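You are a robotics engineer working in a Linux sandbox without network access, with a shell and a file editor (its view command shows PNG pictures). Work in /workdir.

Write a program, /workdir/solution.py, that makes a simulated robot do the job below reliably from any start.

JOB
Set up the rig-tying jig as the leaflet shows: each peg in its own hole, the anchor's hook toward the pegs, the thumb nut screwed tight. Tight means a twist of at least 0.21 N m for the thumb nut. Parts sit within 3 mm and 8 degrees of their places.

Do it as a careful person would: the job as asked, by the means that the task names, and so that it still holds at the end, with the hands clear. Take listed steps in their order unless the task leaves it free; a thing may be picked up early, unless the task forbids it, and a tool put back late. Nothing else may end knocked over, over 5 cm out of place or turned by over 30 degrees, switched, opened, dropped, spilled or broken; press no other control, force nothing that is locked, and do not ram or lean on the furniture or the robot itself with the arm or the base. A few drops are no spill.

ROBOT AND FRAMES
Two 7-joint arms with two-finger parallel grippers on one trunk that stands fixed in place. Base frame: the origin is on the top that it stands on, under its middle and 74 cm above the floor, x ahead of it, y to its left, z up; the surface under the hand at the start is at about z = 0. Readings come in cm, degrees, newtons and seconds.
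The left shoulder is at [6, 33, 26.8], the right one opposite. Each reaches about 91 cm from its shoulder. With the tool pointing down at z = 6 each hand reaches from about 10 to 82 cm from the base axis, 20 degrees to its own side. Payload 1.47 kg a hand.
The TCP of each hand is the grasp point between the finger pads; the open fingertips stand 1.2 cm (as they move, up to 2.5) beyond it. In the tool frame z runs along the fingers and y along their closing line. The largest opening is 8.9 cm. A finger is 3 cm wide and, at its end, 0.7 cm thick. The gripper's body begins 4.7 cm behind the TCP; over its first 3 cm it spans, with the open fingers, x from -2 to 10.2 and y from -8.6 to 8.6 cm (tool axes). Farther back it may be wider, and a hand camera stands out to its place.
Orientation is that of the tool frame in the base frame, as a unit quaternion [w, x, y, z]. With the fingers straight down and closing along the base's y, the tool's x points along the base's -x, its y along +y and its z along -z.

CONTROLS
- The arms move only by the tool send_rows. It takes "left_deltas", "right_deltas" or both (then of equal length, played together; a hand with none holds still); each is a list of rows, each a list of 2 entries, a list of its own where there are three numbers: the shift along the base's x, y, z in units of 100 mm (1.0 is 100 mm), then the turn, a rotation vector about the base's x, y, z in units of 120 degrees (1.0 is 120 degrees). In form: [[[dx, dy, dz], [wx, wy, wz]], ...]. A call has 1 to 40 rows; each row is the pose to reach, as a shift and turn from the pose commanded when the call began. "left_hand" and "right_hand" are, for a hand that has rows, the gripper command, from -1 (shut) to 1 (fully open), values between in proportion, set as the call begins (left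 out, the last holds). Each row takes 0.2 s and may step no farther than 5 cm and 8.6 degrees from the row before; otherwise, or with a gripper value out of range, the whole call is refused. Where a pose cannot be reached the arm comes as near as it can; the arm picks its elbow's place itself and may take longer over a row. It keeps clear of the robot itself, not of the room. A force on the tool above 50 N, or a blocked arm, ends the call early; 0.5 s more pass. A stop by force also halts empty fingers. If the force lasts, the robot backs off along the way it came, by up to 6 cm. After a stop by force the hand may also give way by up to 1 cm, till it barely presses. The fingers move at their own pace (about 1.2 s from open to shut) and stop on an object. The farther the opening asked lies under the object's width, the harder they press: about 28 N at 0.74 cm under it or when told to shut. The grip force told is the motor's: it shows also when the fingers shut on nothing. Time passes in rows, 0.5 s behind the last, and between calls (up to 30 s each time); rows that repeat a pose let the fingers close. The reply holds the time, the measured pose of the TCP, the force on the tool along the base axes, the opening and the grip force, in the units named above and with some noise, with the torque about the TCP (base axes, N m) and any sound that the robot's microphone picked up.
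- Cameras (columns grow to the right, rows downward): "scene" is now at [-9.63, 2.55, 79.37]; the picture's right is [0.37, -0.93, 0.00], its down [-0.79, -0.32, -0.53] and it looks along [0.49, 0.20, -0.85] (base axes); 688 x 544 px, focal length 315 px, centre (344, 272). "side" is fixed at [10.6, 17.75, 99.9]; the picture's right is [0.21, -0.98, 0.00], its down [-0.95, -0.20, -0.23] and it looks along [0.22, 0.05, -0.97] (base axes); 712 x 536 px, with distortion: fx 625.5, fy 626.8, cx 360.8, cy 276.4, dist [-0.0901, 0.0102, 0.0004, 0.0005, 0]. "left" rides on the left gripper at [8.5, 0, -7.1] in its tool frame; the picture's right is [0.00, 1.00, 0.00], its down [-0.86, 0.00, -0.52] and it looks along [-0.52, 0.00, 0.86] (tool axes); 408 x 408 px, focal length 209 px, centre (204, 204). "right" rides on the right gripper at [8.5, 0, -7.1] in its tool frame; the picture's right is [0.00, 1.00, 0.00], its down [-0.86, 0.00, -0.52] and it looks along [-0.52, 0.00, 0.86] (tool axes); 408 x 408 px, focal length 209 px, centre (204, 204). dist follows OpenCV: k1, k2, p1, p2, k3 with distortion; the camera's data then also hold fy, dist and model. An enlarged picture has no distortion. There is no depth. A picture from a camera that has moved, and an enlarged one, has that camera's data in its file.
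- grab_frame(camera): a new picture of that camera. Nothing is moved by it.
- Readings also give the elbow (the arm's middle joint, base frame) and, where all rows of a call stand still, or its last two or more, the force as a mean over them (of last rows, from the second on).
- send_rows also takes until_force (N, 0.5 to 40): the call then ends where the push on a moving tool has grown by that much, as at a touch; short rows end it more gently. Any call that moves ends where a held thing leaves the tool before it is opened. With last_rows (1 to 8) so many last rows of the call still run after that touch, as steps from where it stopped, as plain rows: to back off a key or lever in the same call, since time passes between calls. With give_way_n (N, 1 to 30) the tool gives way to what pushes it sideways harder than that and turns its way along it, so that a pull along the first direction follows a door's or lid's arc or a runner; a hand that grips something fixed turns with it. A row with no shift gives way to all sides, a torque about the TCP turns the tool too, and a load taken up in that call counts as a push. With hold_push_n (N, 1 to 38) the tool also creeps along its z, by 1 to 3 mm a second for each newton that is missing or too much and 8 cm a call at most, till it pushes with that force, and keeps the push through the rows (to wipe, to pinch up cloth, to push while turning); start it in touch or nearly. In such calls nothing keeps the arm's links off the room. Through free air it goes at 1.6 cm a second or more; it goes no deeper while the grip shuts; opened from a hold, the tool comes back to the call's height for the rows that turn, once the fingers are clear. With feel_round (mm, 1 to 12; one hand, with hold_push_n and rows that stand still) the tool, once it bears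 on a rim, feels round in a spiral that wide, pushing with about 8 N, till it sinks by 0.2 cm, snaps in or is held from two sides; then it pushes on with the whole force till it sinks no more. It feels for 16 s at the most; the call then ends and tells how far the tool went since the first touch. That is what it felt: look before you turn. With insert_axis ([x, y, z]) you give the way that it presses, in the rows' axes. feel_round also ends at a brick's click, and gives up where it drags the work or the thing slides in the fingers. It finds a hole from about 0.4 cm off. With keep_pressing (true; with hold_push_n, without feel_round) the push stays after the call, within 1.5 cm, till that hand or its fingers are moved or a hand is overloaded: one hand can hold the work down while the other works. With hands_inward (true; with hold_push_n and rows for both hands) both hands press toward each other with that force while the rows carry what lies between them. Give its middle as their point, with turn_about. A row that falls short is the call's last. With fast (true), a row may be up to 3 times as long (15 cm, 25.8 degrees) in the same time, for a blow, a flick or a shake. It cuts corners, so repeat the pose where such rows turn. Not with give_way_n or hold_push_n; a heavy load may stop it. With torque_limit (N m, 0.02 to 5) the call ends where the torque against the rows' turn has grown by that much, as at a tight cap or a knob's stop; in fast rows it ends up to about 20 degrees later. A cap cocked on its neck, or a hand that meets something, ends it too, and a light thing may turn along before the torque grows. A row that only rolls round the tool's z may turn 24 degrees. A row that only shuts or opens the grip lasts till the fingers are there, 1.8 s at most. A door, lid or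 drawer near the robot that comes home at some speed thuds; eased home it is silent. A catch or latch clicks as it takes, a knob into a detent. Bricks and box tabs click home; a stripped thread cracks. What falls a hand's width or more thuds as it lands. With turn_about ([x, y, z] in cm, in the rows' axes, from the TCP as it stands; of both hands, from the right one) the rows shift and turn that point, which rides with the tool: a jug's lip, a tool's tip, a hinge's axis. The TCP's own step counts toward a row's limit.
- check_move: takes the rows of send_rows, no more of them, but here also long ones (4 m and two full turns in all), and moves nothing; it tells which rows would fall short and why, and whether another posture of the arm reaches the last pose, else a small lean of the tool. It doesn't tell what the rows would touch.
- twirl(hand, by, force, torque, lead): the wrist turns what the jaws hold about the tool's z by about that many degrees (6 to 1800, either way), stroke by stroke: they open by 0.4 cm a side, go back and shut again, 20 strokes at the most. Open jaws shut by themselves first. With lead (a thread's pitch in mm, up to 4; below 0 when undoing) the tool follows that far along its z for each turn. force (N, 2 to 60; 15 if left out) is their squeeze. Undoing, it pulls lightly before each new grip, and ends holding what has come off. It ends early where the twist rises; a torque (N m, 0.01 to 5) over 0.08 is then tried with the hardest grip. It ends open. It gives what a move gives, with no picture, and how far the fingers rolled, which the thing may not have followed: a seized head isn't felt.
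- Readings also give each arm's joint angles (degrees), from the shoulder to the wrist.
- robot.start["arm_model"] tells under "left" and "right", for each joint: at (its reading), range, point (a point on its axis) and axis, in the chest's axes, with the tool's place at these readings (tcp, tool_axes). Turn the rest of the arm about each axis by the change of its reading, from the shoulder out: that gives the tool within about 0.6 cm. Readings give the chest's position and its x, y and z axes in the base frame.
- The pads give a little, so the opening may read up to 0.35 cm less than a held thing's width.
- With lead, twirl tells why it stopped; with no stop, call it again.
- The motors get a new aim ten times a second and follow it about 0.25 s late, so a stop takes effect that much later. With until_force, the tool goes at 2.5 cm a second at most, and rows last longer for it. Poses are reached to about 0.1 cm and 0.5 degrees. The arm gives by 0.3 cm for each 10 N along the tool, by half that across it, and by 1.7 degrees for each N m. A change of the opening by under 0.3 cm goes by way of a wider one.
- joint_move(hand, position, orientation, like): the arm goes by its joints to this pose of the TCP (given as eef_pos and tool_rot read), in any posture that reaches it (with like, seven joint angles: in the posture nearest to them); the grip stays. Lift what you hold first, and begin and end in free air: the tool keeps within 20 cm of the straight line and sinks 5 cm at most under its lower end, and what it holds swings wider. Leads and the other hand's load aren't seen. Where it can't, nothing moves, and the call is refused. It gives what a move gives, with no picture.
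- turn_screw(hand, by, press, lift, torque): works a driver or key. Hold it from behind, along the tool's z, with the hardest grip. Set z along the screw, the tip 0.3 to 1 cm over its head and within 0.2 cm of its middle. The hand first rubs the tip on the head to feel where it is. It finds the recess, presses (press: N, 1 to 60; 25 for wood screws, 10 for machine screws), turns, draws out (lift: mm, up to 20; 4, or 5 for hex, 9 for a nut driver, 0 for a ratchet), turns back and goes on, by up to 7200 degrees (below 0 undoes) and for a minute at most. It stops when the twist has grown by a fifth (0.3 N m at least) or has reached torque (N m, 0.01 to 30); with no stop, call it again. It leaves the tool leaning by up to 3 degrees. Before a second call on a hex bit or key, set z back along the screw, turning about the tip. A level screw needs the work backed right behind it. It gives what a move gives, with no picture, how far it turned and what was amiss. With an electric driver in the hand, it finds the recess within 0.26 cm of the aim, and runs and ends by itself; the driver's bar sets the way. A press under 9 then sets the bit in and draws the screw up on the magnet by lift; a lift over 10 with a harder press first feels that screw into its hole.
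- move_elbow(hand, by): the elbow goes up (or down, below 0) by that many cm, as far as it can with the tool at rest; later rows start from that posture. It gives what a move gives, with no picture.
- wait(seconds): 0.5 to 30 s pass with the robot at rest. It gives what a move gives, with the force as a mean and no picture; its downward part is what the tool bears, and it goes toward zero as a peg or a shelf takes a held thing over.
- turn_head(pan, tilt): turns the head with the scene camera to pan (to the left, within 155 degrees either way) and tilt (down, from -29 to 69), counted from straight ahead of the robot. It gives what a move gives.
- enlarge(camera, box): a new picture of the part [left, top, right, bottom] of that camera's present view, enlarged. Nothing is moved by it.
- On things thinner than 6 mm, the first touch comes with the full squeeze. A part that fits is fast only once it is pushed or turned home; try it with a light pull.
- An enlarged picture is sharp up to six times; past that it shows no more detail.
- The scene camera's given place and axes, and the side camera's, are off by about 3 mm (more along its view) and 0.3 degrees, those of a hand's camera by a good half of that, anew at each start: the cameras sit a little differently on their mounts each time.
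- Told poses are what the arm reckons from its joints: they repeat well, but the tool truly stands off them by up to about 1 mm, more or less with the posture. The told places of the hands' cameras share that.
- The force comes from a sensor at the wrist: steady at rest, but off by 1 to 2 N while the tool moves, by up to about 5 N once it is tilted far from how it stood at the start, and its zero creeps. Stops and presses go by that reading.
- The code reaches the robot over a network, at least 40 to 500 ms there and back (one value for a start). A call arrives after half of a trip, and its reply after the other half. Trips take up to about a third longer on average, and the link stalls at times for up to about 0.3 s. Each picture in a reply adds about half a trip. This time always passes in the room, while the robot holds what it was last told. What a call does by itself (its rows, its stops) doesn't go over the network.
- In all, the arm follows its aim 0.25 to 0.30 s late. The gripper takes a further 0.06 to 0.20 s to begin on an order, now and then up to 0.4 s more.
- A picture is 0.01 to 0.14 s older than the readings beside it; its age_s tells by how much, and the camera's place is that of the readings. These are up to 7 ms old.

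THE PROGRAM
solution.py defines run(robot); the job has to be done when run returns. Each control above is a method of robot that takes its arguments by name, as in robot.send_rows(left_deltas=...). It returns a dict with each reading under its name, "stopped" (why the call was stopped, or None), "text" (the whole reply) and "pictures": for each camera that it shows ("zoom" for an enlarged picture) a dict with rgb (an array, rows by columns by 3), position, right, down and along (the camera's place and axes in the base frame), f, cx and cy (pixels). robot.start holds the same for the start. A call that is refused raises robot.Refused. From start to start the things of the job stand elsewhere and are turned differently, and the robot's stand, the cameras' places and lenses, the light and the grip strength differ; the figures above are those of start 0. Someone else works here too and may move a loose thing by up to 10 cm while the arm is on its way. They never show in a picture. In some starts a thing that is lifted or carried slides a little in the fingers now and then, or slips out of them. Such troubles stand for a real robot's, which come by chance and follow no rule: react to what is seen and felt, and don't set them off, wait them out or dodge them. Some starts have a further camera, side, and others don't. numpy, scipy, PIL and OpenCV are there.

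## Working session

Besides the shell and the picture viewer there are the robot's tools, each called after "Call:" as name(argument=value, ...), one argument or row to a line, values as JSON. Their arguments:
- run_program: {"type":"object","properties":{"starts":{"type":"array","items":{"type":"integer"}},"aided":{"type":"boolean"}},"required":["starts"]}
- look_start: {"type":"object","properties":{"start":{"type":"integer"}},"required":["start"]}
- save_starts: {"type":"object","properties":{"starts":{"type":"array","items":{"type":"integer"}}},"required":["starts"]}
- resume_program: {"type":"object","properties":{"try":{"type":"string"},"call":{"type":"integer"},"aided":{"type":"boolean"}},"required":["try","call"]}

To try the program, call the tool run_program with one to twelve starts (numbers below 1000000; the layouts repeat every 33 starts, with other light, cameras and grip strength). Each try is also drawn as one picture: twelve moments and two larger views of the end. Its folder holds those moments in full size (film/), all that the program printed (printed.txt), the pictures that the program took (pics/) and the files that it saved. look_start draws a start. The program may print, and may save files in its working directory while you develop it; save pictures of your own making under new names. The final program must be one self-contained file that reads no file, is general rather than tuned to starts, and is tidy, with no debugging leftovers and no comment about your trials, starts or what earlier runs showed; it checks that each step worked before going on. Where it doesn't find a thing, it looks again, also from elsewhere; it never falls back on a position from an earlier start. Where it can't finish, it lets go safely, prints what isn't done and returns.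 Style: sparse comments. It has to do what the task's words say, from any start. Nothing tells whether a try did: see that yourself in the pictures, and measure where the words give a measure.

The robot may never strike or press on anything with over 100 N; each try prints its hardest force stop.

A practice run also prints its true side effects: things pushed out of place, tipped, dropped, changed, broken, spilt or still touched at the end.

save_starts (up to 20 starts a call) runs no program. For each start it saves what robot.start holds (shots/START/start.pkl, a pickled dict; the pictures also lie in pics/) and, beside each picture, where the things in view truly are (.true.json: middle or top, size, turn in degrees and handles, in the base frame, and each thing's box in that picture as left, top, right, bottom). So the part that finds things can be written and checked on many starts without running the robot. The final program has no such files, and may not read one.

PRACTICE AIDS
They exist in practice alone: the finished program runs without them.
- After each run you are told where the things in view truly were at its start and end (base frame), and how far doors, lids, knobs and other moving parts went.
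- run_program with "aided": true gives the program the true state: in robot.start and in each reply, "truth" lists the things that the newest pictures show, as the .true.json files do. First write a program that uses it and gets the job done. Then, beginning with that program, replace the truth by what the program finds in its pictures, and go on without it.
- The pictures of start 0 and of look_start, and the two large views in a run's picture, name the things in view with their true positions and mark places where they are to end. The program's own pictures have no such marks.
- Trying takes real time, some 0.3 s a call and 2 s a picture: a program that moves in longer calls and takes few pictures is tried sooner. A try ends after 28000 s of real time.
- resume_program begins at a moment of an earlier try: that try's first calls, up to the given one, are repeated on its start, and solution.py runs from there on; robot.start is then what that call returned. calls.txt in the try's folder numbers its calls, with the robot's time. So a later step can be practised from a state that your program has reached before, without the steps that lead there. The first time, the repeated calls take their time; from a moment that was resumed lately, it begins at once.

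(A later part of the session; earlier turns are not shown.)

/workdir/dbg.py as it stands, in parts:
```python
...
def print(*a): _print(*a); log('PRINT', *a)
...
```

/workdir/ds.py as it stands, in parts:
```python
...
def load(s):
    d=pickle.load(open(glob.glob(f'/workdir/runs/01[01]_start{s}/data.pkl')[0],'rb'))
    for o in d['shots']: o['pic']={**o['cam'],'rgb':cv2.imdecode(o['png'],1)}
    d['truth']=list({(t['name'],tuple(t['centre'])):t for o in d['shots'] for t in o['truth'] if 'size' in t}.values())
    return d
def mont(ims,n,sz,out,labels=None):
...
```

```bash
cd /workdir && cat src/h_job.py
```

```text
# ---------------------------------------------------------------- the job

TRIES = 20
ABOVE_ENTRY, WASHER_DROP, NUT_REST = 0.7, 0.6, 0.8
CHECK_TWIST, SNUG_TWIST = 1.2 * TIGHT, 2 * TIGHT
FLUSH_SQUEEZE = 0.27


class Job:
    """Brings the parts to their seats one by one, checking each step."""

    def __init__(self, robot):
        self.bench = Bench()
        self.rig = Rig(robot, self.bench)
        self.eyes = Eyes(self.rig, self.bench)
        self.planner = Planner(self.rig, self.bench)
        self.hold = None

    def prepare(self):
        eyes = self.eyes
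        self.rig.park_both()
        view = eyes.find_jig()
        for hand in HANDS:
            try:
                eyes.calibrate_hand(hand)
            except Trouble as trouble:
                print(f"The {hand} camera keeps its given place: {trouble}.")
        eyes.calibrate_head(view)
        self.rig.park_both()
        self.bench.seats = seats(eyes.read_leaflet())

    def approach(self, part, seat):
        """Brings an open hand over a part; gives the plan as a close look corrects it, or None if there is no grip."""
        rig, planner, eyes = self.rig, self.planner, self.eyes
        for _ in range(10):
            plan = planner.taking(part, seat)
            if not plan and part.close:
                return None
            if not plan:
                eyes.refresh(eyes.visit(where(part), 20).hand, part)
            elif rig.go(plan.hand, plan.above, plan.joints):
                rig.set_opening(plan.hand, max(plan.grip.opening, plan.grip.width + 1.6))
                before = part.pose
                eyes.refresh(plan.hand, part)
                tool = part.pose @ inverse(before) @ plan.tool
                close = (apart(tool, plan.tool) < [1.0, 6]).all()
                if close and planner.is_clear(part, tool, plan.grip, placing=False, slack=plan.slack):
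                    if rig.opening(plan.hand) > plan.grip.opening + 0.3:
                        rig.set_opening(plan.hand, plan.grip.opening)
                    if rig.can_slide(plan.hand, tool):
                        plan.tool = tool
                        return plan
                    planner.shunned.append((plan.hand, plan.tool))
        raise Trouble(f"no grip on the {part.kind.name} held up at a close look")

    def push(self, part):
        """Pushes a part out of a tight place with the fingertips."""
        rig, plan = self.rig, self.planner.pushing(part)
        if not plan:
            self.forgive()
            self.bench.forget(part)
            raise Trouble(f"the {part.kind.name} can't be taken where it lies")
        hand, end = plan.hand, shift(*plan.way) @ plan.tool
        self.planner.shunned.append((hand, plan.tool))
        if not rig.go(hand, plan.above, plan.joints):
            raise Trouble(f"the hand did not get behind the {part.kind.name}")
        rig.set_opening(hand, 0.1)
        if not rig.can_slide(hand, plan.tool, end) or not rig.slide(hand, plan.tool, step=0.35, until_force=5):
            raise Trouble(f"the fingers did not get behind the {part.kind.name}")
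        rig.slide(hand, end, step=0.15, until_force=8)
        part.pose, part.close = shift(*(rig.pose(hand) - plan.tool)[:3, 3] * [0.9, 0.9, 0]) @ part.pose, False
        rig.slide(hand, shift(*-0.3 * unit(plan.way)) @ rig.pose(hand))
        self.eyes.refresh(self.eyes.visit(where(part), 20).hand, part)

    def make_room(self, part):
        """Sets aside a loose part that may be in the fingers' way, or else pushes the part itself into the open."""
        for other in self.bench.loose:
            plan = other is not part and np.linalg.norm(where(other) - where(part)) < 6.5 and self.approach(other, None)
            if plan:
                self.take(other, plan)
                return self.set_down()
        self.push(part)

    def take(self, part, plan):
        rig, hand, kind, grip = self.rig, plan.hand, part.kind, copy.copy(plan.grip)
        rig.settle(hand, shift(z=rig.pose(hand)[2, 3] - plan.tool[2, 3]) @ plan.tool, 1)
        rig.slide(hand, plan.tool, step=0.35, until_force=6)
        if apart(rig.pose(hand), plan.tool)[0] > 0.4:
            self.planner.shunned.append((hand, plan.tool))
            raise Trouble(f"the fingers met something on their way to the {kind.name}")
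        if grip.cost > 1:
            rig.settle(hand, plan.tool, 2)
        if grip.flush:  # a washer that lies flat is held only by the very tips, and only if pinched lightly
            rig.slide(hand, shift(z=-0.6) @ rig.pose(hand), step=0.05, until_force=3)
        rig.set_opening(hand, grip.width - (FLUSH_SQUEEZE if grip.flush else kind.squeeze))
        if not rig.squeezing(hand):
            self.eyes.doubt(part)
        if not rig.squeezing(hand) or not -0.55 < rig.opening(hand) - grip.width < 0.35:
            rig.set_opening(hand, max(grip.opening, rig.opening(hand) + 0.7))
            self.planner.shunned.append((hand, plan.tool))
            raise Trouble(f"the fingers did not close well on the {kind.name}")
        grip.pose = inverse(rig.pose(hand)) @ plan.tool @ grip.pose
        grip.pose[1, 3] = plan.grip.pose[1, 3]
        self.hold = SimpleNamespace(hand=hand, part=part, kind=kind, grip=grip)
        self.bench.forget(part)
        if not kind.flat:
            self.inspect(lifted=False)
        if kind is NUT and distance(SPINDLE, carry(inverse(self.bench.jig), where(part))) < 0.5:
            self.unscrew(hand)
        rig.rise(hand)
        self.inspect()

    def held_pose(self):
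        return self.rig.pose(self.hold.hand) @ self.hold.grip.pose

    def inspect(self, lifted=True):
        """Sees how the part sits in the fingers; tells whether it showed clearly."""
        hold, rig = self.hold, self.rig
        if not rig.squeezing(hold.hand):
            raise Trouble(f"the {hold.kind.name} slipped out of the fingers")
        view = self.eyes.look(hold.hand, carry(self.held_pose(), hold.kind.middle), hold.kind.radius + 1.5)
        cover = self.eyes.fingers(hold.hand) + self.bench.things()
        rig.load[hold.hand] = load_of(hold.kind, hold.grip.pose)
        try:
            seen = in_hand(view, hold.kind, rig.pose(hold.hand), hold.grip.pose, cover, lifted)
        except Trouble:
            return False
        if seen.edges > 0.4 and (not lifted or (apart(seen.pose, self.held_pose()) > [0.15, 1.5]).any()):
            hold.grip.pose = inverse(rig.pose(hold.hand)) @ seen.pose
        return seen.edges > 0.4

    def carry_to(self, goal):
        """Brings the held part over the best of a goal's poses and gives that one."""
        hold, rig, planner = self.hold, self.rig, self.planner
        for _ in range(8):
            way = planner.placing(hold.hand, hold.part, hold.grip, goal, rig.joints(hold.hand))
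            if not way:
                break
            if rig.go(hold.hand, way.above, way.joints):
                self.inspect()
                tool = way.target @ inverse(hold.grip.pose)
                close = (apart(tool, way.tool) < [1.0, 5]).all()
                if close and planner.is_clear(hold.part, tool, hold.grip, placing=True):
                    if rig.can_slide(hold.hand, tool):
                        return way.target
                    planner.shunned.append((hold.hand, way.tool))
        raise Trouble(f"the {hold.kind.name} can't be put there as it is held")

    def let_go(self):
        hold, self.hold = self.hold, None
        self.rig.load[hold.hand] = NO_LOAD
        self.rig.set_opening(hold.hand, hold.grip.opening)
        self.rig.rise(hold.hand)

    def set_down(self):
        """Puts the held part gently on a free place of the mat."""
        hold, rig = self.hold, self.rig
        target = self.carry_to(self.planner.stopover(hold.part))
        tool = target @ inverse(hold.grip.pose)
        rig.slide(hold.hand, shift(z=1.0) @ tool, step=0.5, until_force=6)
        rig.slide(hold.hand, shift(z=-0.5) @ tool, step=0.06, until_force=3)
        vars(hold.part).update(pose=shift(z=MAT_TOP - hold.kind.lowest(target)) @ target, close=False, seat=None)
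        self.bench.loose.append(hold.part)
        self.let_go()

    def aim(self, seat):
        """Holds the part just over its seat, by sight; gives the height of its foot when it is home."""
        hold, rig, eyes = self.hold, self.rig, self.eyes
        jig, raised = eyes.jig_for(hold.hand), seat.pose @ shift(z=seat.entry - seat.pose[2, 3] + ABOVE_ENTRY)

        def tool():
            return hold.kind.nearest(jig @ raised, self.held_pose()) @ inverse(hold.grip.pose)

        for _ in range(3):
            rig.slide(hold.hand, tool(), step=0.5, until_force=6)
            if not self.inspect():
                raise Trouble(f"the {hold.kind.name} does not sit in the fingers as it should")
            cover = eyes.fingers(hold.hand) + moved(hold.kind.solids, self.held_pose())
            jig = eyes.jig_here(hold.hand, carry(jig, raised[:3, 3]), cover)
            if (apart(rig.pose(hold.hand), tool()) < [0.5, 3]).all():
                break
        rig.settle(hold.hand, tool(), 4)
        return (jig @ seat.pose)[2, 3]

    def insert(self, seat):
        """Lowers the held part into its seat, feeling for the hole if it meets the rim."""
        hold, rig = self.hold, self.rig
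        rest = WASHER_DROP if hold.kind.flat else NUT_REST if hold.kind is NUT else 0.0
        beyond, push = (0.0, 4) if hold.kind.flat else (0.5, 9)

        def to_go():
            return self.held_pose()[2, 3] - home - rest

        def lower(force):
            rig.slide(hold.hand, shift(z=-to_go() - beyond) @ rig.pose(hold.hand), step=0.1, until_force=force)

        for _ in range(3):
            home = self.aim(seat)
            lower(0.7 * push)
            if to_go() > (0.4 if hold.kind.flat else 0.15):
                rig.stay(hold.hand, hold_push_n=push, feel_round=4, insert_axis=[0, 0, -1])
                if to_go() > 0.15:
                    lower(push + 1)
            if to_go() < (0.2 if hold.kind is NUT else 0.4):
                return
            clear = max(seat.entry + ABOVE_ENTRY - self.held_pose()[2, 3], 0.3)
            rig.slide(hold.hand, shift(z=clear) @ rig.pose(hold.hand), step=0.3)
        raise Trouble(f"the {hold.kind.name} did not go into its place")

    def twirl(self, hand, angle, torque):
        """Tells whether the twist rose to this torque."""
        reply = self.rig.call("twirl", hand=hand, by=angle, lead=float(np.sign(angle)) * THREAD_LEAD, torque=torque)
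        return "torque asked" in (reply["stopped"] or "")

    def screw(self, seat):
        """Turns the nut down and as snug as the fingers can; tells whether it then stands the twist of a tight nut."""
        rig, hand, tip = self.rig, self.hold.hand, finger_tip(self.hold.grip.width)
        tips = carry(rig.pose(hand), tip * Z) * [1, 1, 0] + (seat.pose[2, 3] + 0.65) * Z
        rig.load[hand] = NO_LOAD
        for angle in (360, *[1440] * 7):
            if self.twirl(hand, angle, CHECK_TWIST):
                self.twirl(hand, 180, SNUG_TWIST)
                if self.twirl(hand, 90, CHECK_TWIST):
                    return True
            rig.slide(hand, frame(tips + tip * Z, -Z, rig.pose(hand)[:3, 0]), step=0.1, until_force=6)
        return False

    def unscrew(self, hand):
        for _ in range(6):
            self.twirl(hand, -1440, 1.5 * SNUG_TWIST)
            if self.rig.squeezing(hand):
                return
        raise Trouble("the thumb nut did not come off")

    def confirm(self, seat, hand=None):
        """Looks whether a seat's part is home; one that sits there wrongly counts as loose."""
        seat.filled = False
        seen = self.eyes.review(seat, hand)
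        seat.filled = bool(seen.home and seat.tight)
        self.bench.loose = [part for part in self.bench.loose if part.seat is not seat]
        if not seat.filled and plausible(seen):
            self.bench.loose.append(seen)

    def fill(self, seat, attempt):
        """One attempt to bring a part to its seat, or at least to where it can be taken better."""
        bench, kind = self.bench, seat.kind
        if seat.tried and bench.missing(kind) > 0:
            self.confirm(seat)
        if seat.filled:
            return
        if not any(part.kind is kind for part in bench.loose):
            self.eyes.search([kind] if attempt else [other.kind for other in bench.seats])
        parts = [part for part in bench.loose if part.kind is kind]
        if not parts:
            self.eyes.phantoms.clear()
            raise Trouble(f"the {kind.name} was not found")
        point = carry(bench.jig, seat.pose[:3, 3])
        part = min(parts, key=lambda part: np.linalg.norm(where(part) - point) - 50 * part.pose[2, 2])
        plan = self.approach(part, seat)
        if not plan:
            return self.make_room(part)
        self.take(part, plan)
        if not plan.goal.seat:
            return self.set_down()
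        try:
            self.carry_to(plan.goal)
            seat.tried = True
            self.insert(seat)
        except Trouble:
            seat.misses += 1
            raise
        if kind is NUT:
            seat.tight = self.screw(seat)
        self.let_go()
        self.confirm(seat, plan.hand)

    def forgive(self):
        """Lets the poses that failed be tried again."""
        self.planner.shunned.clear()
        self.rig.refused = {hand: [] for hand in HANDS}

    def recover(self):
        """Leaves both hands empty and over the work."""
        rig, hold = self.rig, self.hold
        for _ in range(2):
            try:
                if self.hold and rig.squeezing(hold.hand):
                    rig.rise(hold.hand)
                    self.set_down()
            except Trouble:
                self.forgive()
        while self.hold and rig.squeezing(hold.hand) and rig.slide(
                hold.hand, shift(z=-8) @ rig.pose(hold.hand), step=0.25, until_force=4):
            pass
        if self.hold:
            below = self.held_pose()[:3, 3] * [1, 1, 0] + 2 * Z
            self.let_go()
            if not any(seat.tried and not seat.filled for seat in self.bench.seats):
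                self.eyes.glance(hold.hand, below)
        for hand in HANDS:
            rig.rise(hand)

    def complete(self, seat):
        for attempt in range(TRIES):
            try:
                self.fill(seat, attempt)
            except SNAGS as trouble:
                print(f"Trying again: {trouble}.")
                with suppress(*SNAGS):
                    self.recover()
            if seat.filled:
                return self.forgive()
        raise Trouble(f"the {seat.kind.name} could not be fitted")

    def work(self):
        self.prepare()
        for _ in range(3):
            for seat in self.bench.seats:
                if not seat.filled:
                    self.complete(seat)
            for seat in self.bench.seats:
                if seat.entry == PLATE_TOP or seat.kind is NUT:
                    with suppress(Trouble):
                        self.confirm(seat)
            if all(seat.filled for seat in self.bench.seats):
                return
        raise Trouble("not all parts stayed in their places")


def run(robot):
    job = Job(robot)
    try:
        job.work()
        print("The jig is set up.")
    except SNAGS as trouble:
        left = ", ".join(seat.kind.name for seat in job.bench.seats if not seat.filled)
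        print(f"Stopped because {trouble}. Not done: {left or 'the whole jig'}.")
    try:
        job.recover()
        job.rig.park_both()
    except SNAGS as trouble:
        print(f"The hands could not be parked: {trouble}.")
```

```bash
cd /workdir && cat sm.py; sed -n 290,420p runs/038_start20/calls.txt | cut -c1-200 | grep -v enlarge | head -90; python - <<'E'
import json,glob,numpy as np
P=np.array([28.5,22.6,2.8])
for f in sorted(glob.glob('runs/038_start20/pics/*_zoom.json'),key=lambda s:int(s.split('/')[-1].split('_')[0])):
    d=json.load(open(f))
    pos=np.array(d['position']);al=np.array(d['along']);r=np.array(d['right']);dn=np.array(d['down'])
    v=P-pos;z=v@al
    if z<=0: continue
    u=d['cx']+d['f']*(v@r)/z;w=d['cy']+d['f']*(v@dn)/z
    if 0<u<408 and 0<w<408 and z<35: print(f.split('/')[-1],round(z,1),int(u),int(w),round(d['f']/z,1),pos.round(1))
E
```

```text
import sys,glob,cv2,ds
run=glob.glob(f'/workdir/runs/{sys.argv[1]}*')[0]; ims=[];L=[]
for a in sys.argv[2:]:
    lo,_,hi=a.partition('-')
    for n in range(int(lo),int(hi or lo)+1):
        for f in glob.glob(f'{run}/s{n:03d}_*.jpg'): ims.append(cv2.imread(f)[...,::-1]); L.append(f.split('/')[-1][1:-4])
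ds.mont(ims,min(6,len(ims)),240,'v/a.png',L)
290 666.2 s send_rows
293 668.7 s send_rows
294 674.1 s send_rows
295 675.5 s send_rows
296 677.1 s send_rows
299 681.1 s joint_move
300 684.5 s joint_move
307 698.6 s joint_move
308 700.8 s joint_move
309 703.4 s joint_move
310 705.3 s send_rows
312 711.7 s send_rows
313 715.5 s joint_move
314 717.3 s send_rows
316 721.6 s send_rows
317 724.0 s joint_move
318 726.3 s joint_move
319 728.1 s send_rows
321 733.6 s send_rows
322 736.1 s joint_move
323 737.9 s joint_move
324 739.7 s joint_move
325 742.2 s joint_move
326 744.0 s joint_move
327 746.6 s joint_move
328 748.5 s send_rows
330 751.9 s send_rows
331 754.5 s joint_move
332 756.3 s joint_move
333 758.0 s joint_move
348 778.4 s joint_move
349 780.3 s joint_move
350 782.7 s joint_move
351 785.3 s send_rows
353 791.1 s send_rows
354 793.3 s joint_move
355 795.1 s send_rows
357 803.3 s send_rows
358 808.2 s joint_move
359 810.2 s send_rows
361 815.1 s send_rows
362 816.7 s joint_move
363 818.5 s send_rows
365 822.9 s send_rows
366 825.5 s joint_move
367 827.5 s send_rows
369 839.1 s send_rows
370 841.8 s joint_move
371 842.9 s send_rows
373 849.5 s joint_move
374 850.5 s send_rows
376 860.2 s joint_move
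377 862.7 s joint_move
378 865.9 s joint_move
379 868.0 s joint_move
380 871.0 s joint_move
381 872.8 s send_rows
384 882.1 s joint_move
385 883.9 s joint_move
386 885.5 s joint_move
393 898.3 s joint_move
394 901.1 s joint_move
395 903.0 s send_rows
397 908.8 s send_rows
398 912.6 s joint_move
399 914.6 s send_rows
401 918.5 s send_rows
402 920.8 s joint_move
403 922.9 s joint_move
404 925.0 s send_rows
406 930.3 s send_rows
407 932.8 s joint_move
408 934.5 s joint_move
409 936.1 s joint_move
410 938.0 s joint_move
411 939.7 s joint_move
412 942.2 s joint_move
413 944.0 s send_rows
415 947.3 s send_rows
416 949.8 s joint_move
417 951.6 s joint_move
418 953.3 s joint_move
123_zoom.json 20.8 247 110 16.8 [31.  15.7 25.7]
138_zoom.json 17.7 298 16 19.8 [28.4 27.9 25.6]
185_zoom.json 31.3 58 8 10.5 [41.6 -2.5 24.8]
207_zoom.json 17.5 321 138 33.0 [12.5 18.   9.9]
208_zoom.json 17.5 274 213 18.8 [12.5 18.   9.9]
214_zoom.json 19.7 280 264 20.3 [12.2 17.9 13.7]
215_zoom.json 19.7 312 231 29.3 [12.2 17.9 13.7]
246_zoom.json 20.9 221 221 41.7 [29.6 31.3 21.7]
247_zoom.json 20.9 209 209 13.7 [29.6 31.3 21.7]
264_zoom.json 12.9 353 81 26.1 [21.9 20.9 15.7]
269_zoom.json 15.9 368 92 28.0 [21.9 21.  19.1]
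305_zoom.json 29.6 198 383 20.9 [27.9 -4.3 21.2]
309_zoom.json 25.2 200 404 13.7 [28.  -4.3 16. ]
401_zoom.json 20.8 246 110 16.8 [31.  15.8 25.6]
414_zoom.json 17.6 297 16 19.8 [28.4 27.9 25.6]
418_zoom.json 20.1 197 208 43.4 [31.6 12.2 20.2]
422_zoom.json 20.0 243 220 40.9 [24.1 12.9 20.1]
429_zoom.json 19.5 146 152 40.6 [36.3 24.4 20.9]
430_zoom.json 19.5 184 187 13.4 [36.3 24.4 20.9]
489_zoom.json 20.8 245 110 16.8 [31.  15.8 25.6]
502_zoom.json 17.7 298 17 19.8 [28.4 27.9 25.6]
506_zoom.json 20.1 197 209 43.3 [31.6 12.3 20.2]
509_zoom.json 20.1 266 165 38.6 [21.4 15.1 20.3]
510_zoom.json 20.1 224 191 12.8 [21.4 15.1 20.3]
568_zoom.json 20.9 248 111 16.8 [31.  15.8 25.7]
581_zoom.json 17.7 298 19 19.7 [28.4 28.  25.6]
585_zoom.json 20.1 198 209 43.2 [31.6 12.3 20.3]
586_zoom.json 20.1 202 205 14.4 [31.6 12.3 20.3]
646_zoom.json 20.8 246 109 16.8 [31.  15.8 25.7]
658_zoom.json 17.6 298 16 19.8 [28.4 28.  25.6]
675_zoom.json 19.9 285 85 17.6 [23.  18.  25.7]
779_zoom.json 20.8 248 110 16.8 [31.1 15.8 25.7]
791_zoom.json 17.7 298 17 19.8 [28.5 28.  25.6]
795_zoom.json 20.0 199 208 43.6 [31.6 12.3 20.1]
796_zoom.json 20.0 202 205 14.4 [31.6 12.3 20.1]
856_zoom.json 20.8 245 112 16.8 [31.  15.7 25.7]
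868_zoom.json 17.8 297 19 19.7 [28.4 27.9 25.7]
872_zoom.json 20.0 197 212 43.5 [31.6 12.1 20. ]
873_zoom.json 20.0 201 206 14.4 [31.6 12.1 20. ]
932_zoom.json 20.7 246 109 16.9 [31.  15.8 25.6]
945_zoom.json 17.7 298 17 19.8 [28.4 27.9 25.6]
961_zoom.json 19.8 287 85 17.7 [22.9 18.  25.6]
1066_zoom.json 20.8 248 111 16.8 [31.  15.6 25.6]
1074_zoom.json 19.8 151 173 42.3 [35.1 27.1 21.2]
1075_zoom.json 19.8 186 193 14.2 [35.1 27.1 21.2]
1135_zoom.json 20.8 248 111 16.8 [31.  15.8 25.7]
1148_zoom.json 17.7 296 17 19.8 [28.4 27.9 25.6]
1152_zoom.json 20.1 200 208 43.3 [31.6 12.2 20.2]
1153_zoom.json 20.1 202 205 14.3 [31.6 12.2 20.2]
1211_zoom.json 20.8 246 110 16.8 [31.  15.8 25.6]
1223_zoom.json 17.7 296 17 19.8 [28.5 27.9 25.6]
1239_zoom.json 19.8 286 85 17.6 [22.9 18.1 25.6]
1386_zoom.json 20.8 247 110 16.8 [31.  15.8 25.7]
1390_zoom.json 20.5 201 210 36.5 [31.6 13.3 20.9]
1393_zoom.json 20.9 199 205 43.3 [30.8 14.2 21.9]
1396_zoom.json 20.1 260 171 38.6 [21.7 14.6 20.1]
1397_zoom.json 20.1 222 193 12.7 [21.7 14.6 20.1]
1455_zoom.json 20.8 247 111 16.8 [31.  15.7 25.6]
1467_zoom.json 17.7 297 17 19.8 [28.5 27.9 25.6]
1471_zoom.json 20.0 200 211 43.4 [31.6 12.2 20.1]
1472_zoom.json 20.0 202 206 14.4 [31.6 12.2 20.1]
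1531_zoom.json 20.9 245 111 16.7 [31.  15.8 25.7]
1543_zoom.json 17.7 298 18 19.8 [28.4 28.  25.6]
1547_zoom.json 20.0 201 210 43.5 [31.6 12.1 20. ]
1550_zoom.json 20.0 265 161 38.7 [20.9 15.9 20.3]
1551_zoom.json 20.0 224 189 12.8 [20.9 15.9 20.3]
1609_zoom.json 20.8 247 110 16.8 [31.  15.7 25.7]
1621_zoom.json 17.7 297 17 19.8 [28.4 27.9 25.6]
1625_zoom.json 20.1 198 209 43.2 [31.6 12.4 20.3]
1628_zoom.json 20.1 266 168 38.6 [21.2 15.5 20.3]
1629_zoom.json 20.1 224 192 12.8 [21.2 15.5 20.3]
1688_zoom.json 20.8 247 110 16.8 [31.  15.8 25.7]
1700_zoom.json 17.7 299 17 19.8 [28.4 27.9 25.6]
1704_zoom.json 20.2 202 208 43.2 [31.6 12.4 20.3]
1705_zoom.json 20.2 203 205 14.4 [31.6 12.4 20.3]
1764_zoom.json 20.8 246 110 16.8 [31.  15.8 25.7]
1776_zoom.json 17.6 297 16 19.8 [28.4 28.  25.6]
1792_zoom.json 19.9 285 86 17.6 [22.9 18.  25.6]
1895_zoom.json 20.9 247 112 16.8 [31.1 15.7 25.7]
1899_zoom.json 18.9 204 213 44.2 [33.5 13.8 19.7]
1903_zoom.json 19.2 203 219 39.7 [31.6  9.9 17.4]
1904_zoom.json 19.2 203 195 13.1 [31.6  9.9 17.4]
1962_zoom.json 20.8 245 110 16.8 [31.  15.8 25.7]
1974_zoom.json 17.7 298 18 19.7 [28.4 27.9 25.7]
1990_zoom.json 19.8 286 85 17.6 [22.9 18.  25.6]
2094_zoom.json 20.7 248 110 16.9 [31.  15.7 25.6]
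2099_zoom.json 18.9 201 209 44.2 [33.4 13.8 19.7]
2100_zoom.json 18.9 203 192 14.5 [33.4 13.8 19.7]
```

```bash
cd /workdir && python - <<'E'
import cv2,ds,json,numpy as np
P=np.array([28.5,22.6,2.8])
ims=[];L=[]
for n in (123,207,214,246,247,401,418,422,429,509,1074,1390,1899,1903,585):
    f=f'runs/038_start20/pics/{n:03d}_zoom'
    im=cv2.imread(f+'.png')[...,::-1]
    ims.append(im);L.append(str(n))
ds.mont(ims,5,300,'v/a.png',L)
E
cat src/c_kit.py
```

```text
# ---------------------------------------------------------------- the kit

# The jig's frame lies on the table under the plate's middle; x runs from the anchor to the spindle.
MAT_TOP, PLATE_TOP, SPINDLE_TOP, TENON = 1.2, 3.2, 7.2, 1.2
ANCHOR_X, GUIDE_X, SPINDLE_X = -15.8, 9.6, 14.6
HOLES = [(x, y) for y in (2.8, -2.8) for x in -12.0 + 3.6 * np.arange(6)]
THREAD_LEAD, TIGHT = 1.25, 0.21
BOARD = box((68, 32, MAT_TOP), (0, 5, MAT_TOP / 2))
PLATE = box((36, 11.6, PLATE_TOP - MAT_TOP), (0, 0, (PLATE_TOP + MAT_TOP) / 2))
SPINDLE = rod(0.4, (SPINDLE_X, 0, PLATE_TOP), (SPINDLE_X, 0, SPINDLE_TOP))
RACK = box((9.6, 15.1, 1.4), (-26.2, -0.5, 1.9))
STANDS = [rod(1.1, (7, 12, MAT_TOP), (7, 12, 2.1)), rod(1.5, (23.5, -5.5, MAT_TOP), (23.5, -5.5, 2.1))]
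HOLDERS = [box((3.6, 3.6, 1.4), (x, 12, 1.9)) for x in (-15, -7)]
CLEATS = [box((24, 13.2, 0.6), (0, 0, 1.5)), box((37.6, 7, 0.6), (0, 0, 1.5))]
LEVELS = [box((400, 400, 10), (0, 0, -5)), BOARD, PLATE, RACK, *STANDS, *HOLDERS]
SPARE_PEG = rod(0.9, (-29, -0.5, 2.6), (-29, -0.5, 5.9))
LEAFLET = moved([box((47, 20, 34), (0, 10, 17))], shift(0, 22.9, 0) @ turn(X, -30))[0]
WALL = box((400, 10, 200), (0, 46, 100))
UPRIGHT, OVER = np.eye(4), turn(Y, 180)
ON_BACK, ON_HOOK, ON_SIDES = turn(Y, -90), turn(Y, 58), [turn(X, 90), turn(X, -90)]


def rims(solid, spacing):
    """Points along a solid's sharp edges, each with its piece of edge as a vector."""
    if solid.round:
        count = int(np.clip(2 * np.pi * solid.half[0] / spacing, 12, 48)) // 4 * 4
        ring = turn(Z, np.arange(count) * 360 / count)[:, :3]
        points = np.vstack([(ring[..., 0] + end * Z) * solid.half for end in (-1, 1)])
        pieces = np.vstack([ring[..., 1]] * 2) * 2 * np.pi * solid.half[0] / count
    else:
        points, pieces = [], []
        for axis, a, b in itertools.product(range(3), (-1, 1), (-1, 1)):
            count = int(np.clip(2 * solid.half[axis] / spacing, 2, 60))
            points += [np.roll([t, a, b], axis) * solid.half for t in (np.arange(count) + 0.5) * 2 / count - 1]
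            pieces += [np.eye(3)[axis] * 2 * solid.half[axis] / count] * count
    return carry(solid.pose, points), np.array(pieces) @ solid.pose[:3, :3].T


def skin(solid, spacing=0.35):
    """Points spread over a solid's surface, each with its piece of surface as a normal vector."""
    counts = np.ceil(2 * solid.half / spacing).astype(int)
    cell = 2 * solid.half / counts
    lines = [(np.arange(count) + 0.5) * step - half for count, step, half in zip(counts, cell, solid.half)]
    points, normals = [], []
    for axis, side in itertools.product([2] if solid.round else range(3), (-1, 1)):
        face = np.array(list(itertools.product(*[[side * solid.half[i]] if i == axis else lines[i] for i in range(3)])))
        face = face[np.hypot(face[:, 0], face[:, 1]) < (solid.half[0] - 0.04 if solid.round else np.inf)]
        points.append(face)
        normals.append(np.tile(side * np.eye(3)[axis] * cell.prod() / cell[axis], (len(face), 1)))
    if solid.round:
        ring = turn(Z, np.linspace(0, 360, 3 * counts[0], endpoint=False))[:, :3, 0]
        points += [ring * solid.half + z * Z for z in lines[2]]
        normals += [ring * 2 * np.pi * solid.half[0] / len(ring) * cell[2]] * counts[2]
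    return carry(solid.pose, np.vstack(points)), np.vstack(normals) @ solid.pose[:3, :3].T


class Shape:
    """The edges and painted faces of a set of solids; a later solid paints over an earlier one."""

    def __init__(self, solids, spacing=0.25):
        self.solids = solids
        self.edge, pieces = map(np.vstack, zip(*[rims(solid, spacing) for solid in solids]))
        self.height = self.edge[:, 2].max()
        self.middle = Z * self.height / 2
        self.radius = np.linalg.norm(self.edge - self.middle, axis=1).max()
        cores = []
        for solid in solids:
            count = int(np.round(2 * solid.half[2] / spacing)) * solid.round
            for share, side in itertools.product((np.arange(count) + 0.5) * 2 / max(count, 1) - 1, (-1, 1)):
                way = solid.pose[:3, 2] * solid.half[2]
                cores.append([*(solid.pose[:3, 3] + share * way), *(2 * way / count), side * solid.half[0]])
        self.cores = np.array(cores).reshape(-1, 7)
        self.pieces = np.vstack([pieces, self.cores[:, 3:6]])
        self.faces = {}
        for i, solid in enumerate(solids):
            if solid.paint:
                face = np.hstack(skin(solid))
                for later in solids[i + 1:]:
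                    face = face[distance(later, face[:, :3]) > 0.01]
                self.faces[solid.paint] = np.vstack([self.faces.get(solid.paint, face[:0]), face])

    def outline(self, poses, view, cover=()):
        """Edge points in the shape's frame, their pixels, the edges' normals there and their visible lengths."""
        eye = carry(inverse(poses), view.eye)[..., None, :]
        core, along, radius = self.cores[:, :3], unit(self.cores[:, 3:6]), self.cores[:, 6:]
        across = np.cross(along, eye - core)
        lean = np.clip(radius / np.maximum(np.linalg.norm(across, axis=-1, keepdims=True), 1e-6), -1, 1)
        flank = core + radius * (unit(across) * np.sqrt(1 - lean ** 2) + np.cross(unit(across), along) * lean)
        points = np.concatenate([np.broadcast_to(self.edge, flank.shape[:-2] + self.edge.shape), flank], -2)
        placed = carry(poses, points)
        pixels = view.pixels(placed)
        way = view.pixels(carry(poses, points + self.pieces)) - pixels
        shown = view.shows(pixels) & ~hidden(points, eye, self.solids) & ~hidden(placed, view.eye, cover)
        length = np.linalg.norm(way, axis=-1) / view.scale(placed) * shown
        return points, pixels, unit(way[..., ::-1] * [1, -1]), length

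    def patches(self, paint, poses, view, cover=()):
        """Pixels of the faces with this paint, and their visible areas; metal shows its colour only from above."""
        spots, normals = self.faces[paint][:, :3], self.faces[paint][:, 3:]
        eye = carry(inverse(poses), view.eye)[..., None, :]
        placed = carry(poses, spots)
        pixels = view.pixels(placed)
        area = np.maximum(np.sum(normals * unit(eye - spots), -1), 0) * view.shows(pixels)
        area *= ~hidden(np.broadcast_to(spots, placed.shape), eye, self.solids) & ~hidden(placed, view.eye, cover)
        if paint in ("steel", "brass"):
            area *= np.where(poses[..., 2, :3] @ unit(normals).T > 0.5, 1, 0.3 * (paint == "brass"))
        return pixels, area * np.clip(25 / np.linalg.norm(normals, axis=1).sum(), 1.5, 7)


class Kind(Shape):
    """A kind of part, its frame at its foot with z up as fitted. A pinch is a point, closing line, width and cost."""

    def __init__(self, name, solids, pinches, rests, turns=0, depth=1.0, squeeze=1.0):
        super().__init__(solids)
        self.name, self.rests, self.depth, self.squeeze = name, rests, depth, squeeze
        self.pinches = [(np.array(point, float), axis, width, cost) for point, axis, width, cost in pinches]
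        self.round = turns == 0
        self.twins = turn(Z, np.arange(0, 360, 360 / (turns or 24)))
        self.flat = self.height < 0.4
        self.reversible = self.round and not any(rest is OVER for rest in rests)

    def lowest(self, poses):
        return (poses[..., 2, :3] @ self.edge.T).min(-1) + poses[..., 2, 3]

    def lean(self, pose):
        """How far a pose is tilted from those in which the part rests on a level."""
        up = np.array([np.hypot(*pose[2, :2]), 0, pose[2, 2]]) if self.round else pose[2, :3]
        return min(angle_between((rest @ self.twins)[:, 2, :3], up).min() for rest in self.rests)

    def nearest(self, pose, other):
        """Of the poses that look like this one, the nearest to another."""
        if self.reversible and pose[:3, 2] @ other[:3, 2] < 0:
            pose = pose @ turn(Y, 180, self.middle)
        if self.round:
            return frame(pose[:3, 3], pose[:3, 2], np.cross(other[:3, 1], pose[:3, 2]) + 1e-6)
        return max(pose @ self.twins, key=lambda twin: np.sum(twin[:3, :3] * other[:3, :3]))


def peg(colour):
    solids = [rod(0.4, 0.15, 1.23, colour), rod(0.7, 1.23, 2.2, colour), rod(0.46, 2.38, 2.73, colour),
              rod(0.7, 2.94, 4.46, colour), rod(0.28, 0, 0.15)]
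    pinches = [((0, 0, 3.7), Y, 1.4, 0), ((0, 0, 1.7), Y, 1.4, 2), ((0, 0, 2.23), Z, 4.5, 3), ((0, 0, 4.15), Y, 1.4, 4)]
    return Kind(f"{colour} peg", solids, pinches, [UPRIGHT, ON_BACK, OVER], depth=1.5)


def washer(name, radius, thickness, paint):
    solids = [rod(radius, 0, thickness, paint), rod(0.53, 0, thickness)]
    return Kind(name, solids, [((0, 0, thickness / 2), Y, 2 * radius, 0)], [UPRIGHT], depth=0.5, squeeze=0.45)


PEGS = {colour: peg(colour) for colour in ("red", "yellow", "blue")}
ANCHOR = Kind(
    "anchor",
    [box((1.35, 1.35, 1.24), (0, 0, 0.62)), box((1.96, 1.96, 3.04), (0, 0, 2.76), "steel"),
     rod(0.2, (1, 0, 2.55), (1.78, 0, 2.55), "brass"), rod(0.2, (1.78, 0, 2.57), (2.08, 0, 2.92), "brass"),
     rod(0.2, (2.1, 0, 2.92), (2.1, 0, 3.64), "brass")],
    [((0, 0, 3.2), Y, 2.0, 0), ((0, 0, 1.9), Y, 2.0, 1.5), ((0.65, 0, 3.25), X, 3.3, 2), ((0, 0, 2.14), Z, 4.3, 3)],
    [UPRIGHT, ON_BACK, *ON_SIDES, OVER, ON_HOOK], turns=1, depth=1.2)
GUIDE = Kind(
    "guide",
    [box((0.97, 0.97, 1.22), (0, 0, 0.61), "black"), box((1.56, 1.56, 2.38), (0, 0, 2.41), "black"),
     rod(0.74, (-0.2, 0, 4.33), (0.2, 0, 4.33), "white"), rod(0.41, (-0.2, 0, 4.33), (0.2, 0, 4.33))],
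    [((0, 0, z), axis, 1.6, cost) for z, cost in ((2.8, 0), (2.0, 1.5)) for axis in (X, Y)]
    + [((0, 0, 2.53), Z, 5.1, 4)],
    [UPRIGHT, ON_BACK, ON_SIDES[0]], turns=2, depth=0.8)
FELT = washer("felt pad", 2.0, 0.3, "red")
DISC = washer("brake disc", 1.6, 0.2, "steel")
SPOOL = Kind(
    "spool",
    [rod(2.7, 0, 0.2, "black"), rod(2.55, 0.2, 2.0), rod(2.7, 2.0, 2.2, "black"), rod(2.2, 0, 2.2, "green"),
     rod(0.9, 0, 2.2, "black"), rod(0.55, 0, 2.2)],
    [((0, 0, 1.1), Y, 5.4, 0), ((0, 0, 1.1), Z, 2.2, 3)], [UPRIGHT, ON_BACK], depth=1.2)
NUT = Kind(
    "thumb nut", [rod(0.7, 0, 0.5), rod(1.48, 0.5, 1.5, "brass"), rod(0.43, 0, 1.5)],
    [((0, 0, 1.0), Y, 3.0, 0), ((0, 0, 1.25), Y, 3.0, 1), ((0, 0, 0.75), Y, 3.0, 1), ((0, 0, 0.75), Z, 1.5, 3)],
    [UPRIGHT, ON_BACK, OVER], depth=0.8)
JIG = Shape([PLATE, SPINDLE, box((1.47, 1.47, 0.2), (ANCHOR_X, 0, PLATE_TOP - 0.1)),
             box((1.07, 1.07, 0.2), (GUIDE_X, 0, PLATE_TOP - 0.1)),
             *[rod(0.43, (x, y, PLATE_TOP - 0.1), (x, y, PLATE_TOP)) for x, y in HOLES]])


def seats(pegs):
    """The steps in the leaflet's order: what goes where, and at what height its foot meets the jig."""
    sunk = PLATE_TOP - TENON
    steps = [(ANCHOR, ANCHOR_X, 0, sunk), (GUIDE, GUIDE_X, 0, sunk)]
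    steps += [(PEGS[colour], x, y, sunk) for (x, y), colour in sorted(pegs.items())]
    height = PLATE_TOP
    for kind in (FELT, SPOOL, DISC, NUT):
        steps.append((kind, SPINDLE_X, 0, height))
        height += kind.height
    return [SimpleNamespace(kind=kind, pose=shift(x, y, z), entry=PLATE_TOP if z == sunk else SPINDLE_TOP,
                            filled=False, tried=False, tight=kind is not NUT, misses=0) for kind, x, y, z in steps]


def where(part):
    return carry(part.pose, part.kind.middle)


class Bench:
    """Where the jig and the parts are believed to be."""

    def __init__(self):
        self.jig = None
        self.seats = []
        self.loose = []

    def missing(self, kind, least=0.0):
        """How many parts of a kind are neither fitted nor found with at least this score."""
        return (sum(seat.kind is kind and not seat.filled for seat in self.seats)
                - sum(part.kind is kind and part.score > least for part in self.loose))

    def fitted(self):
        return [SimpleNamespace(kind=seat.kind, pose=self.jig @ seat.pose) for seat in self.seats if seat.filled]

    def forget(self, part):
        self.loose = [other for other in self.loose if other is not part]

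    def supports(self, margin=0.0):
        solids = moved(LEVELS + CLEATS, self.jig)
        for solid in solids:
            solid.half = solid.half + [margin, margin, 0]
        return solids

    def things(self, but=None):
        solids = moved([SPINDLE, SPARE_PEG, LEAFLET], self.jig)
        for part in self.loose + self.fitted():
            if part is not but:
                solids += moved([solid for solid in part.kind.solids if solid.half.max() > 0.3], part.pose)
        return solids

    def room(self):
        """What an arm on its way keeps clear of."""
        low = box((400, 400, 20), (0, 0, SPINDLE_TOP + 0.3 - 10))
        if self.jig is None:
            return [low, box((40, 400, 28), (66, 0, 14))]
        return [low] + moved([LEAFLET, WALL], self.jig)

    def height(self, points):
        """Height of the surface under these points."""
        local = carry(inverse(self.jig), points)
        height = np.zeros(local.shape[:-1])
        for solid in LEVELS[1:]:
            level = np.concatenate([local[..., :2], np.full_like(local[..., :1], solid.pose[2, 3])], -1)
            height = np.maximum(height, (distance(solid, level) < 0) * (solid.pose[2, 3] + solid.half[2]))
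        return height

    def off_board(self, points):
        return distance(BOARD, carry(inverse(self.jig), points))

    def within(self, points):
        """Which points lie where a loose part may be."""
        x, y, _ = carry(inverse(self.jig), points).T
        return (np.abs(x) < 64) & (y > -38) & (y < np.where(np.abs(x) < 25, 23.5, 41))
```

View /workdir/v/a.png

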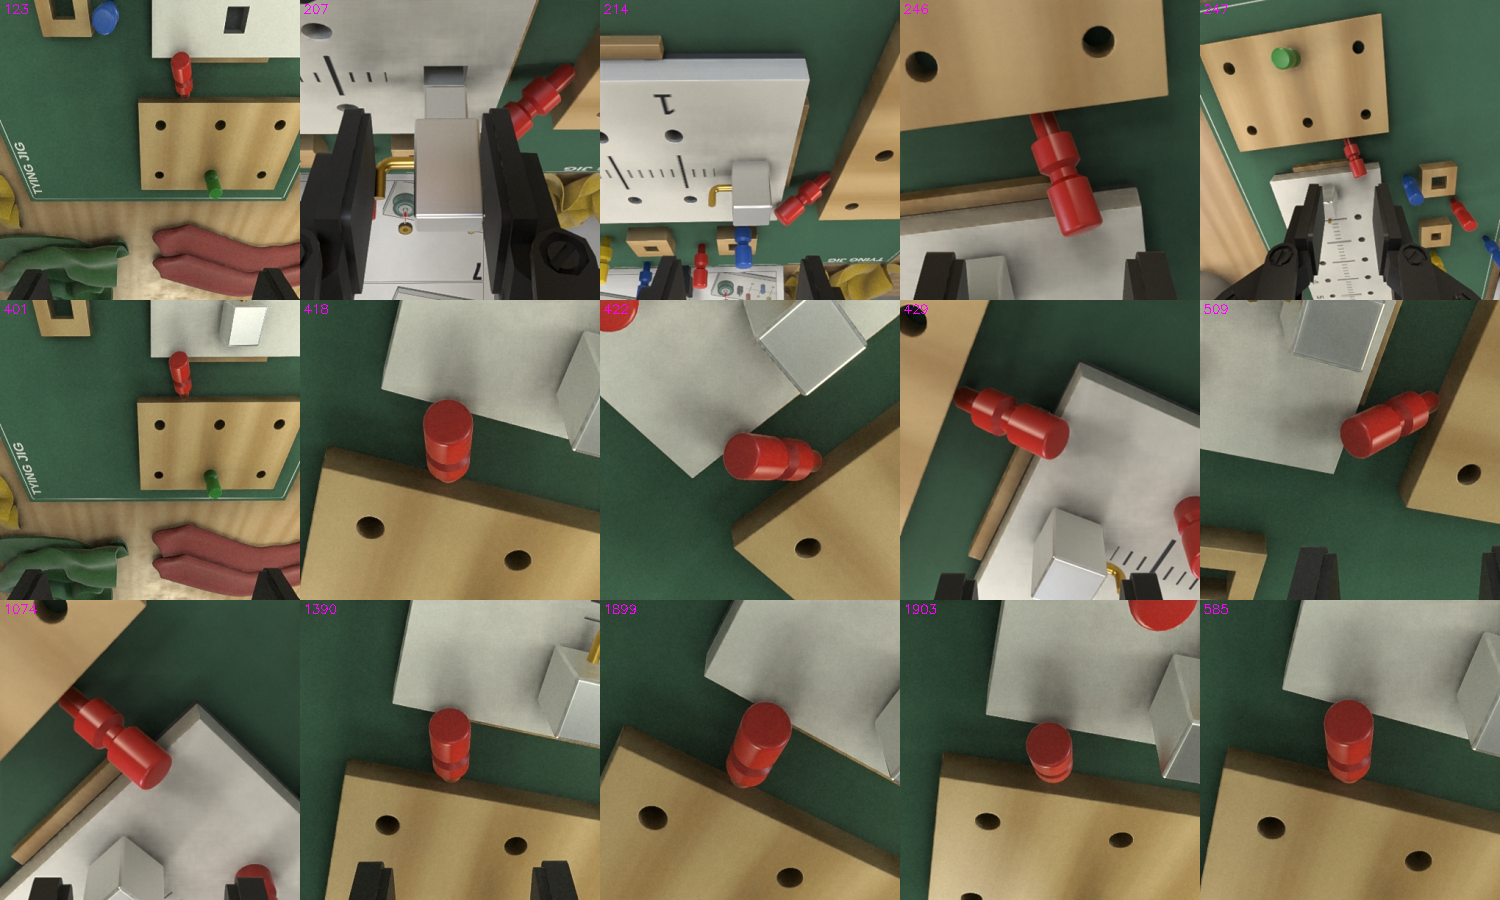

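```bash
cd /workdir && cat t_id1.py; echo ------; cat t_any.py; echo -----; cat kl.py; ls *.py *.sh; nproc; cat runs/038_start20/pics/418_zoom.json
```

```text
import sys,os
exec(open('/workdir/kl.py').read())
_j=judge
def judge(near,kind,pose,cover=()):
    r=_j(near,kind,pose,cover); t=truth_of(d,kind,pose)
    if r.score>float(os.environ.get("MIN",6.6)): print('    tilt %.0f yaw %.0f sc %.1f e %.2f p %.2f'%(angle_between(pose[:3,2],Z),heading(pose[:3,2]),r.score,r.edges,r.paint),centre(kind,pose)-t['centre'])
    return r
for f in sys.argv[1:]:
    d=kload('/workdir/runs/'+f+'_ref.pkl'); b=Bench(); b.jig=d['jig']; k=d['kind']
    r=identify(d['view'],b,k,d['pixel'],1.5,d['cover']); t=truth_of(d,k,r.pose)
    print(f,k.name,'tilt %.0f yaw %.0f'%(angle_between(r.pose[:3,2],Z),heading(r.pose[:3,2])),'sc %.1f e %.2f p %.2f'%(r.score,r.edges,r.paint),'ERR',centre(k,r.pose)-t['centre'],t['tilt'],t['yaw'],d['view'].eye)
------
import sys,os,time
exec(open('/workdir/kl.py').read())
def tumbled(view, bench, kind, pixel, cover):
    steps = np.arange(10, 360, 20)
    turns = np.array([turn(Z, yaw) @ turn(Y, tilt) @ turn(Z, roll) for yaw in steps for tilt in steps[:9] for roll in steps[:1 if kind.round else 18 // len(kind.twins)]])
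    ground = view.on_level(pixel, kind.height / 2 + bench.height(view.on_level(pixel, 2.0)))
    ring = ground + np.vstack([turn(Z, np.arange(0, 360, 30))[:, :3, 0] * r for r in (0, 1.5, kind.radius + 0.7)])
    levels = np.unique(bench.height(ring))
    scores, pixels = slide_over(view, kind, rested(view, kind, turns, pixel, levels.mean()), ground, 1.5, cover)
    near=close_up(view,kind,ground); found=[]
    for i in best_few(kind, turns, scores, 6, 25):
        for level in levels:
            pose = rested(view, kind, turns[i][None], pixels[i], level)[0]
            try: found.append(judge(near, kind, fit(near, kind, pose, lying(kind, pose, level, 8), cover), cover))
            except Trouble: pass
    return max(found,key=lambda s:s.score)
for f in sys.argv[1:]:
    d=kload('/workdir/runs/'+f+'_ref.pkl'); b=Bench(); b.jig=d['jig']; k=d['kind']; t0=time.time()
    r=tumbled(d['view'],b,k,d['pixel'],d['cover']); t=truth_of(d,k,r.pose)
    print(f,k.name,'%.1fs'%(time.time()-t0),'tilt %.0f yaw %.0f'%(angle_between(r.pose[:3,2],Z),heading(r.pose[:3,2])),'sc %.1f e %.2f p %.2f'%(r.score,r.edges,r.paint),'ERR',centre(k,r.pose)-t['centre'],t['tilt'],t['yaw'])
-----
import pickle
exec(open('/workdir/vt.py').read())
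KINDS={k.name:k for k in NAMES.values()}
def kload(f):
    d=pickle.load(open(f,'rb')); rgb=cv2.imdecode(d['png'],1)
    d['view']=View(rgb,d['pose'],d['focal'],d['centre'],d.get('cal') or SimpleNamespace(mount=np.eye(4),gains=np.ones(3),jig=d['jig'])); d['view'].valid=np.unpackbits(d['valid'])[:rgb.shape[0]*rgb.shape[1]].reshape(rgb.shape[:2]); d['n']=int(f.split('/')[-1][1:4])
    if 'kind' in d: d['kind']=KINDS[d['kind']]
    return d
def truth_of(d,kind,pose):
    c=[t for t in d['truth'] if NAMES.get(t['name']) is kind and 'size' in t]
    return min(c,key=lambda t:np.linalg.norm(centre(kind,pose)-t['centre'])) if c else None
build.py
chaos.py
dbg.py
ds.py
ed.py
final_v1.py
fl.sh
k0.py
kl.py
km.py
lg.sh
lint.py
m1.py
m2.py
meas.py
mk_probe.py
mk_probe2.py
mont.py
p_data.py
p_disc.py
p_disc_base.py
p_lim.py
p_nut.py
p_phys.py
p_tight.py
p_tight2.py
pc.py
pl.py
probe_base.py
probe_jm.py
probe_lib.py
sl.sh
sm.py
solution.py
summ.py
t_any.py
t_arm.py
t_base.py
t_base2.py
t_base3.py
t_base4.py
t_cal.py
t_close.py
t_closed.py
t_dbg.py
t_dim.py
t_dist.py
t_gap.py
t_groove.py
t_h3.py
t_hand.py
t_hand2.py
t_id1.py
t_jm.py
t_jm2.py
t_leaf.py
t_lim.py
t_lim2.py
t_lim3.py
t_map.py
t_marg.py
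t_near.py
t_park.py
t_ph.py
t_plate.py
t_push.py
t_r3.py
t_ref.py
t_ref2.py
t_sc.py
t_seat.py
t_seat2.py
t_seed.py
t_slip.py
t_spot.py
t_sup.py
t_sup2.py
t_syn.py
t_syn2.py
t_vp.py
t_wb.py
t_why.py
t_why2.py
tile.py
top.py
vt.py
2
{"position": [31.61, 12.25, 20.17], "right": [-0.9561, -0.2929, 0.0108], "down": [-0.2072, 0.7017, 0.6817], "along": [-0.2072, 0.6495, -0.7316], "f": 870.5, "cx": 208.2, "cy": 378.9, "age_s": 0.028}
```

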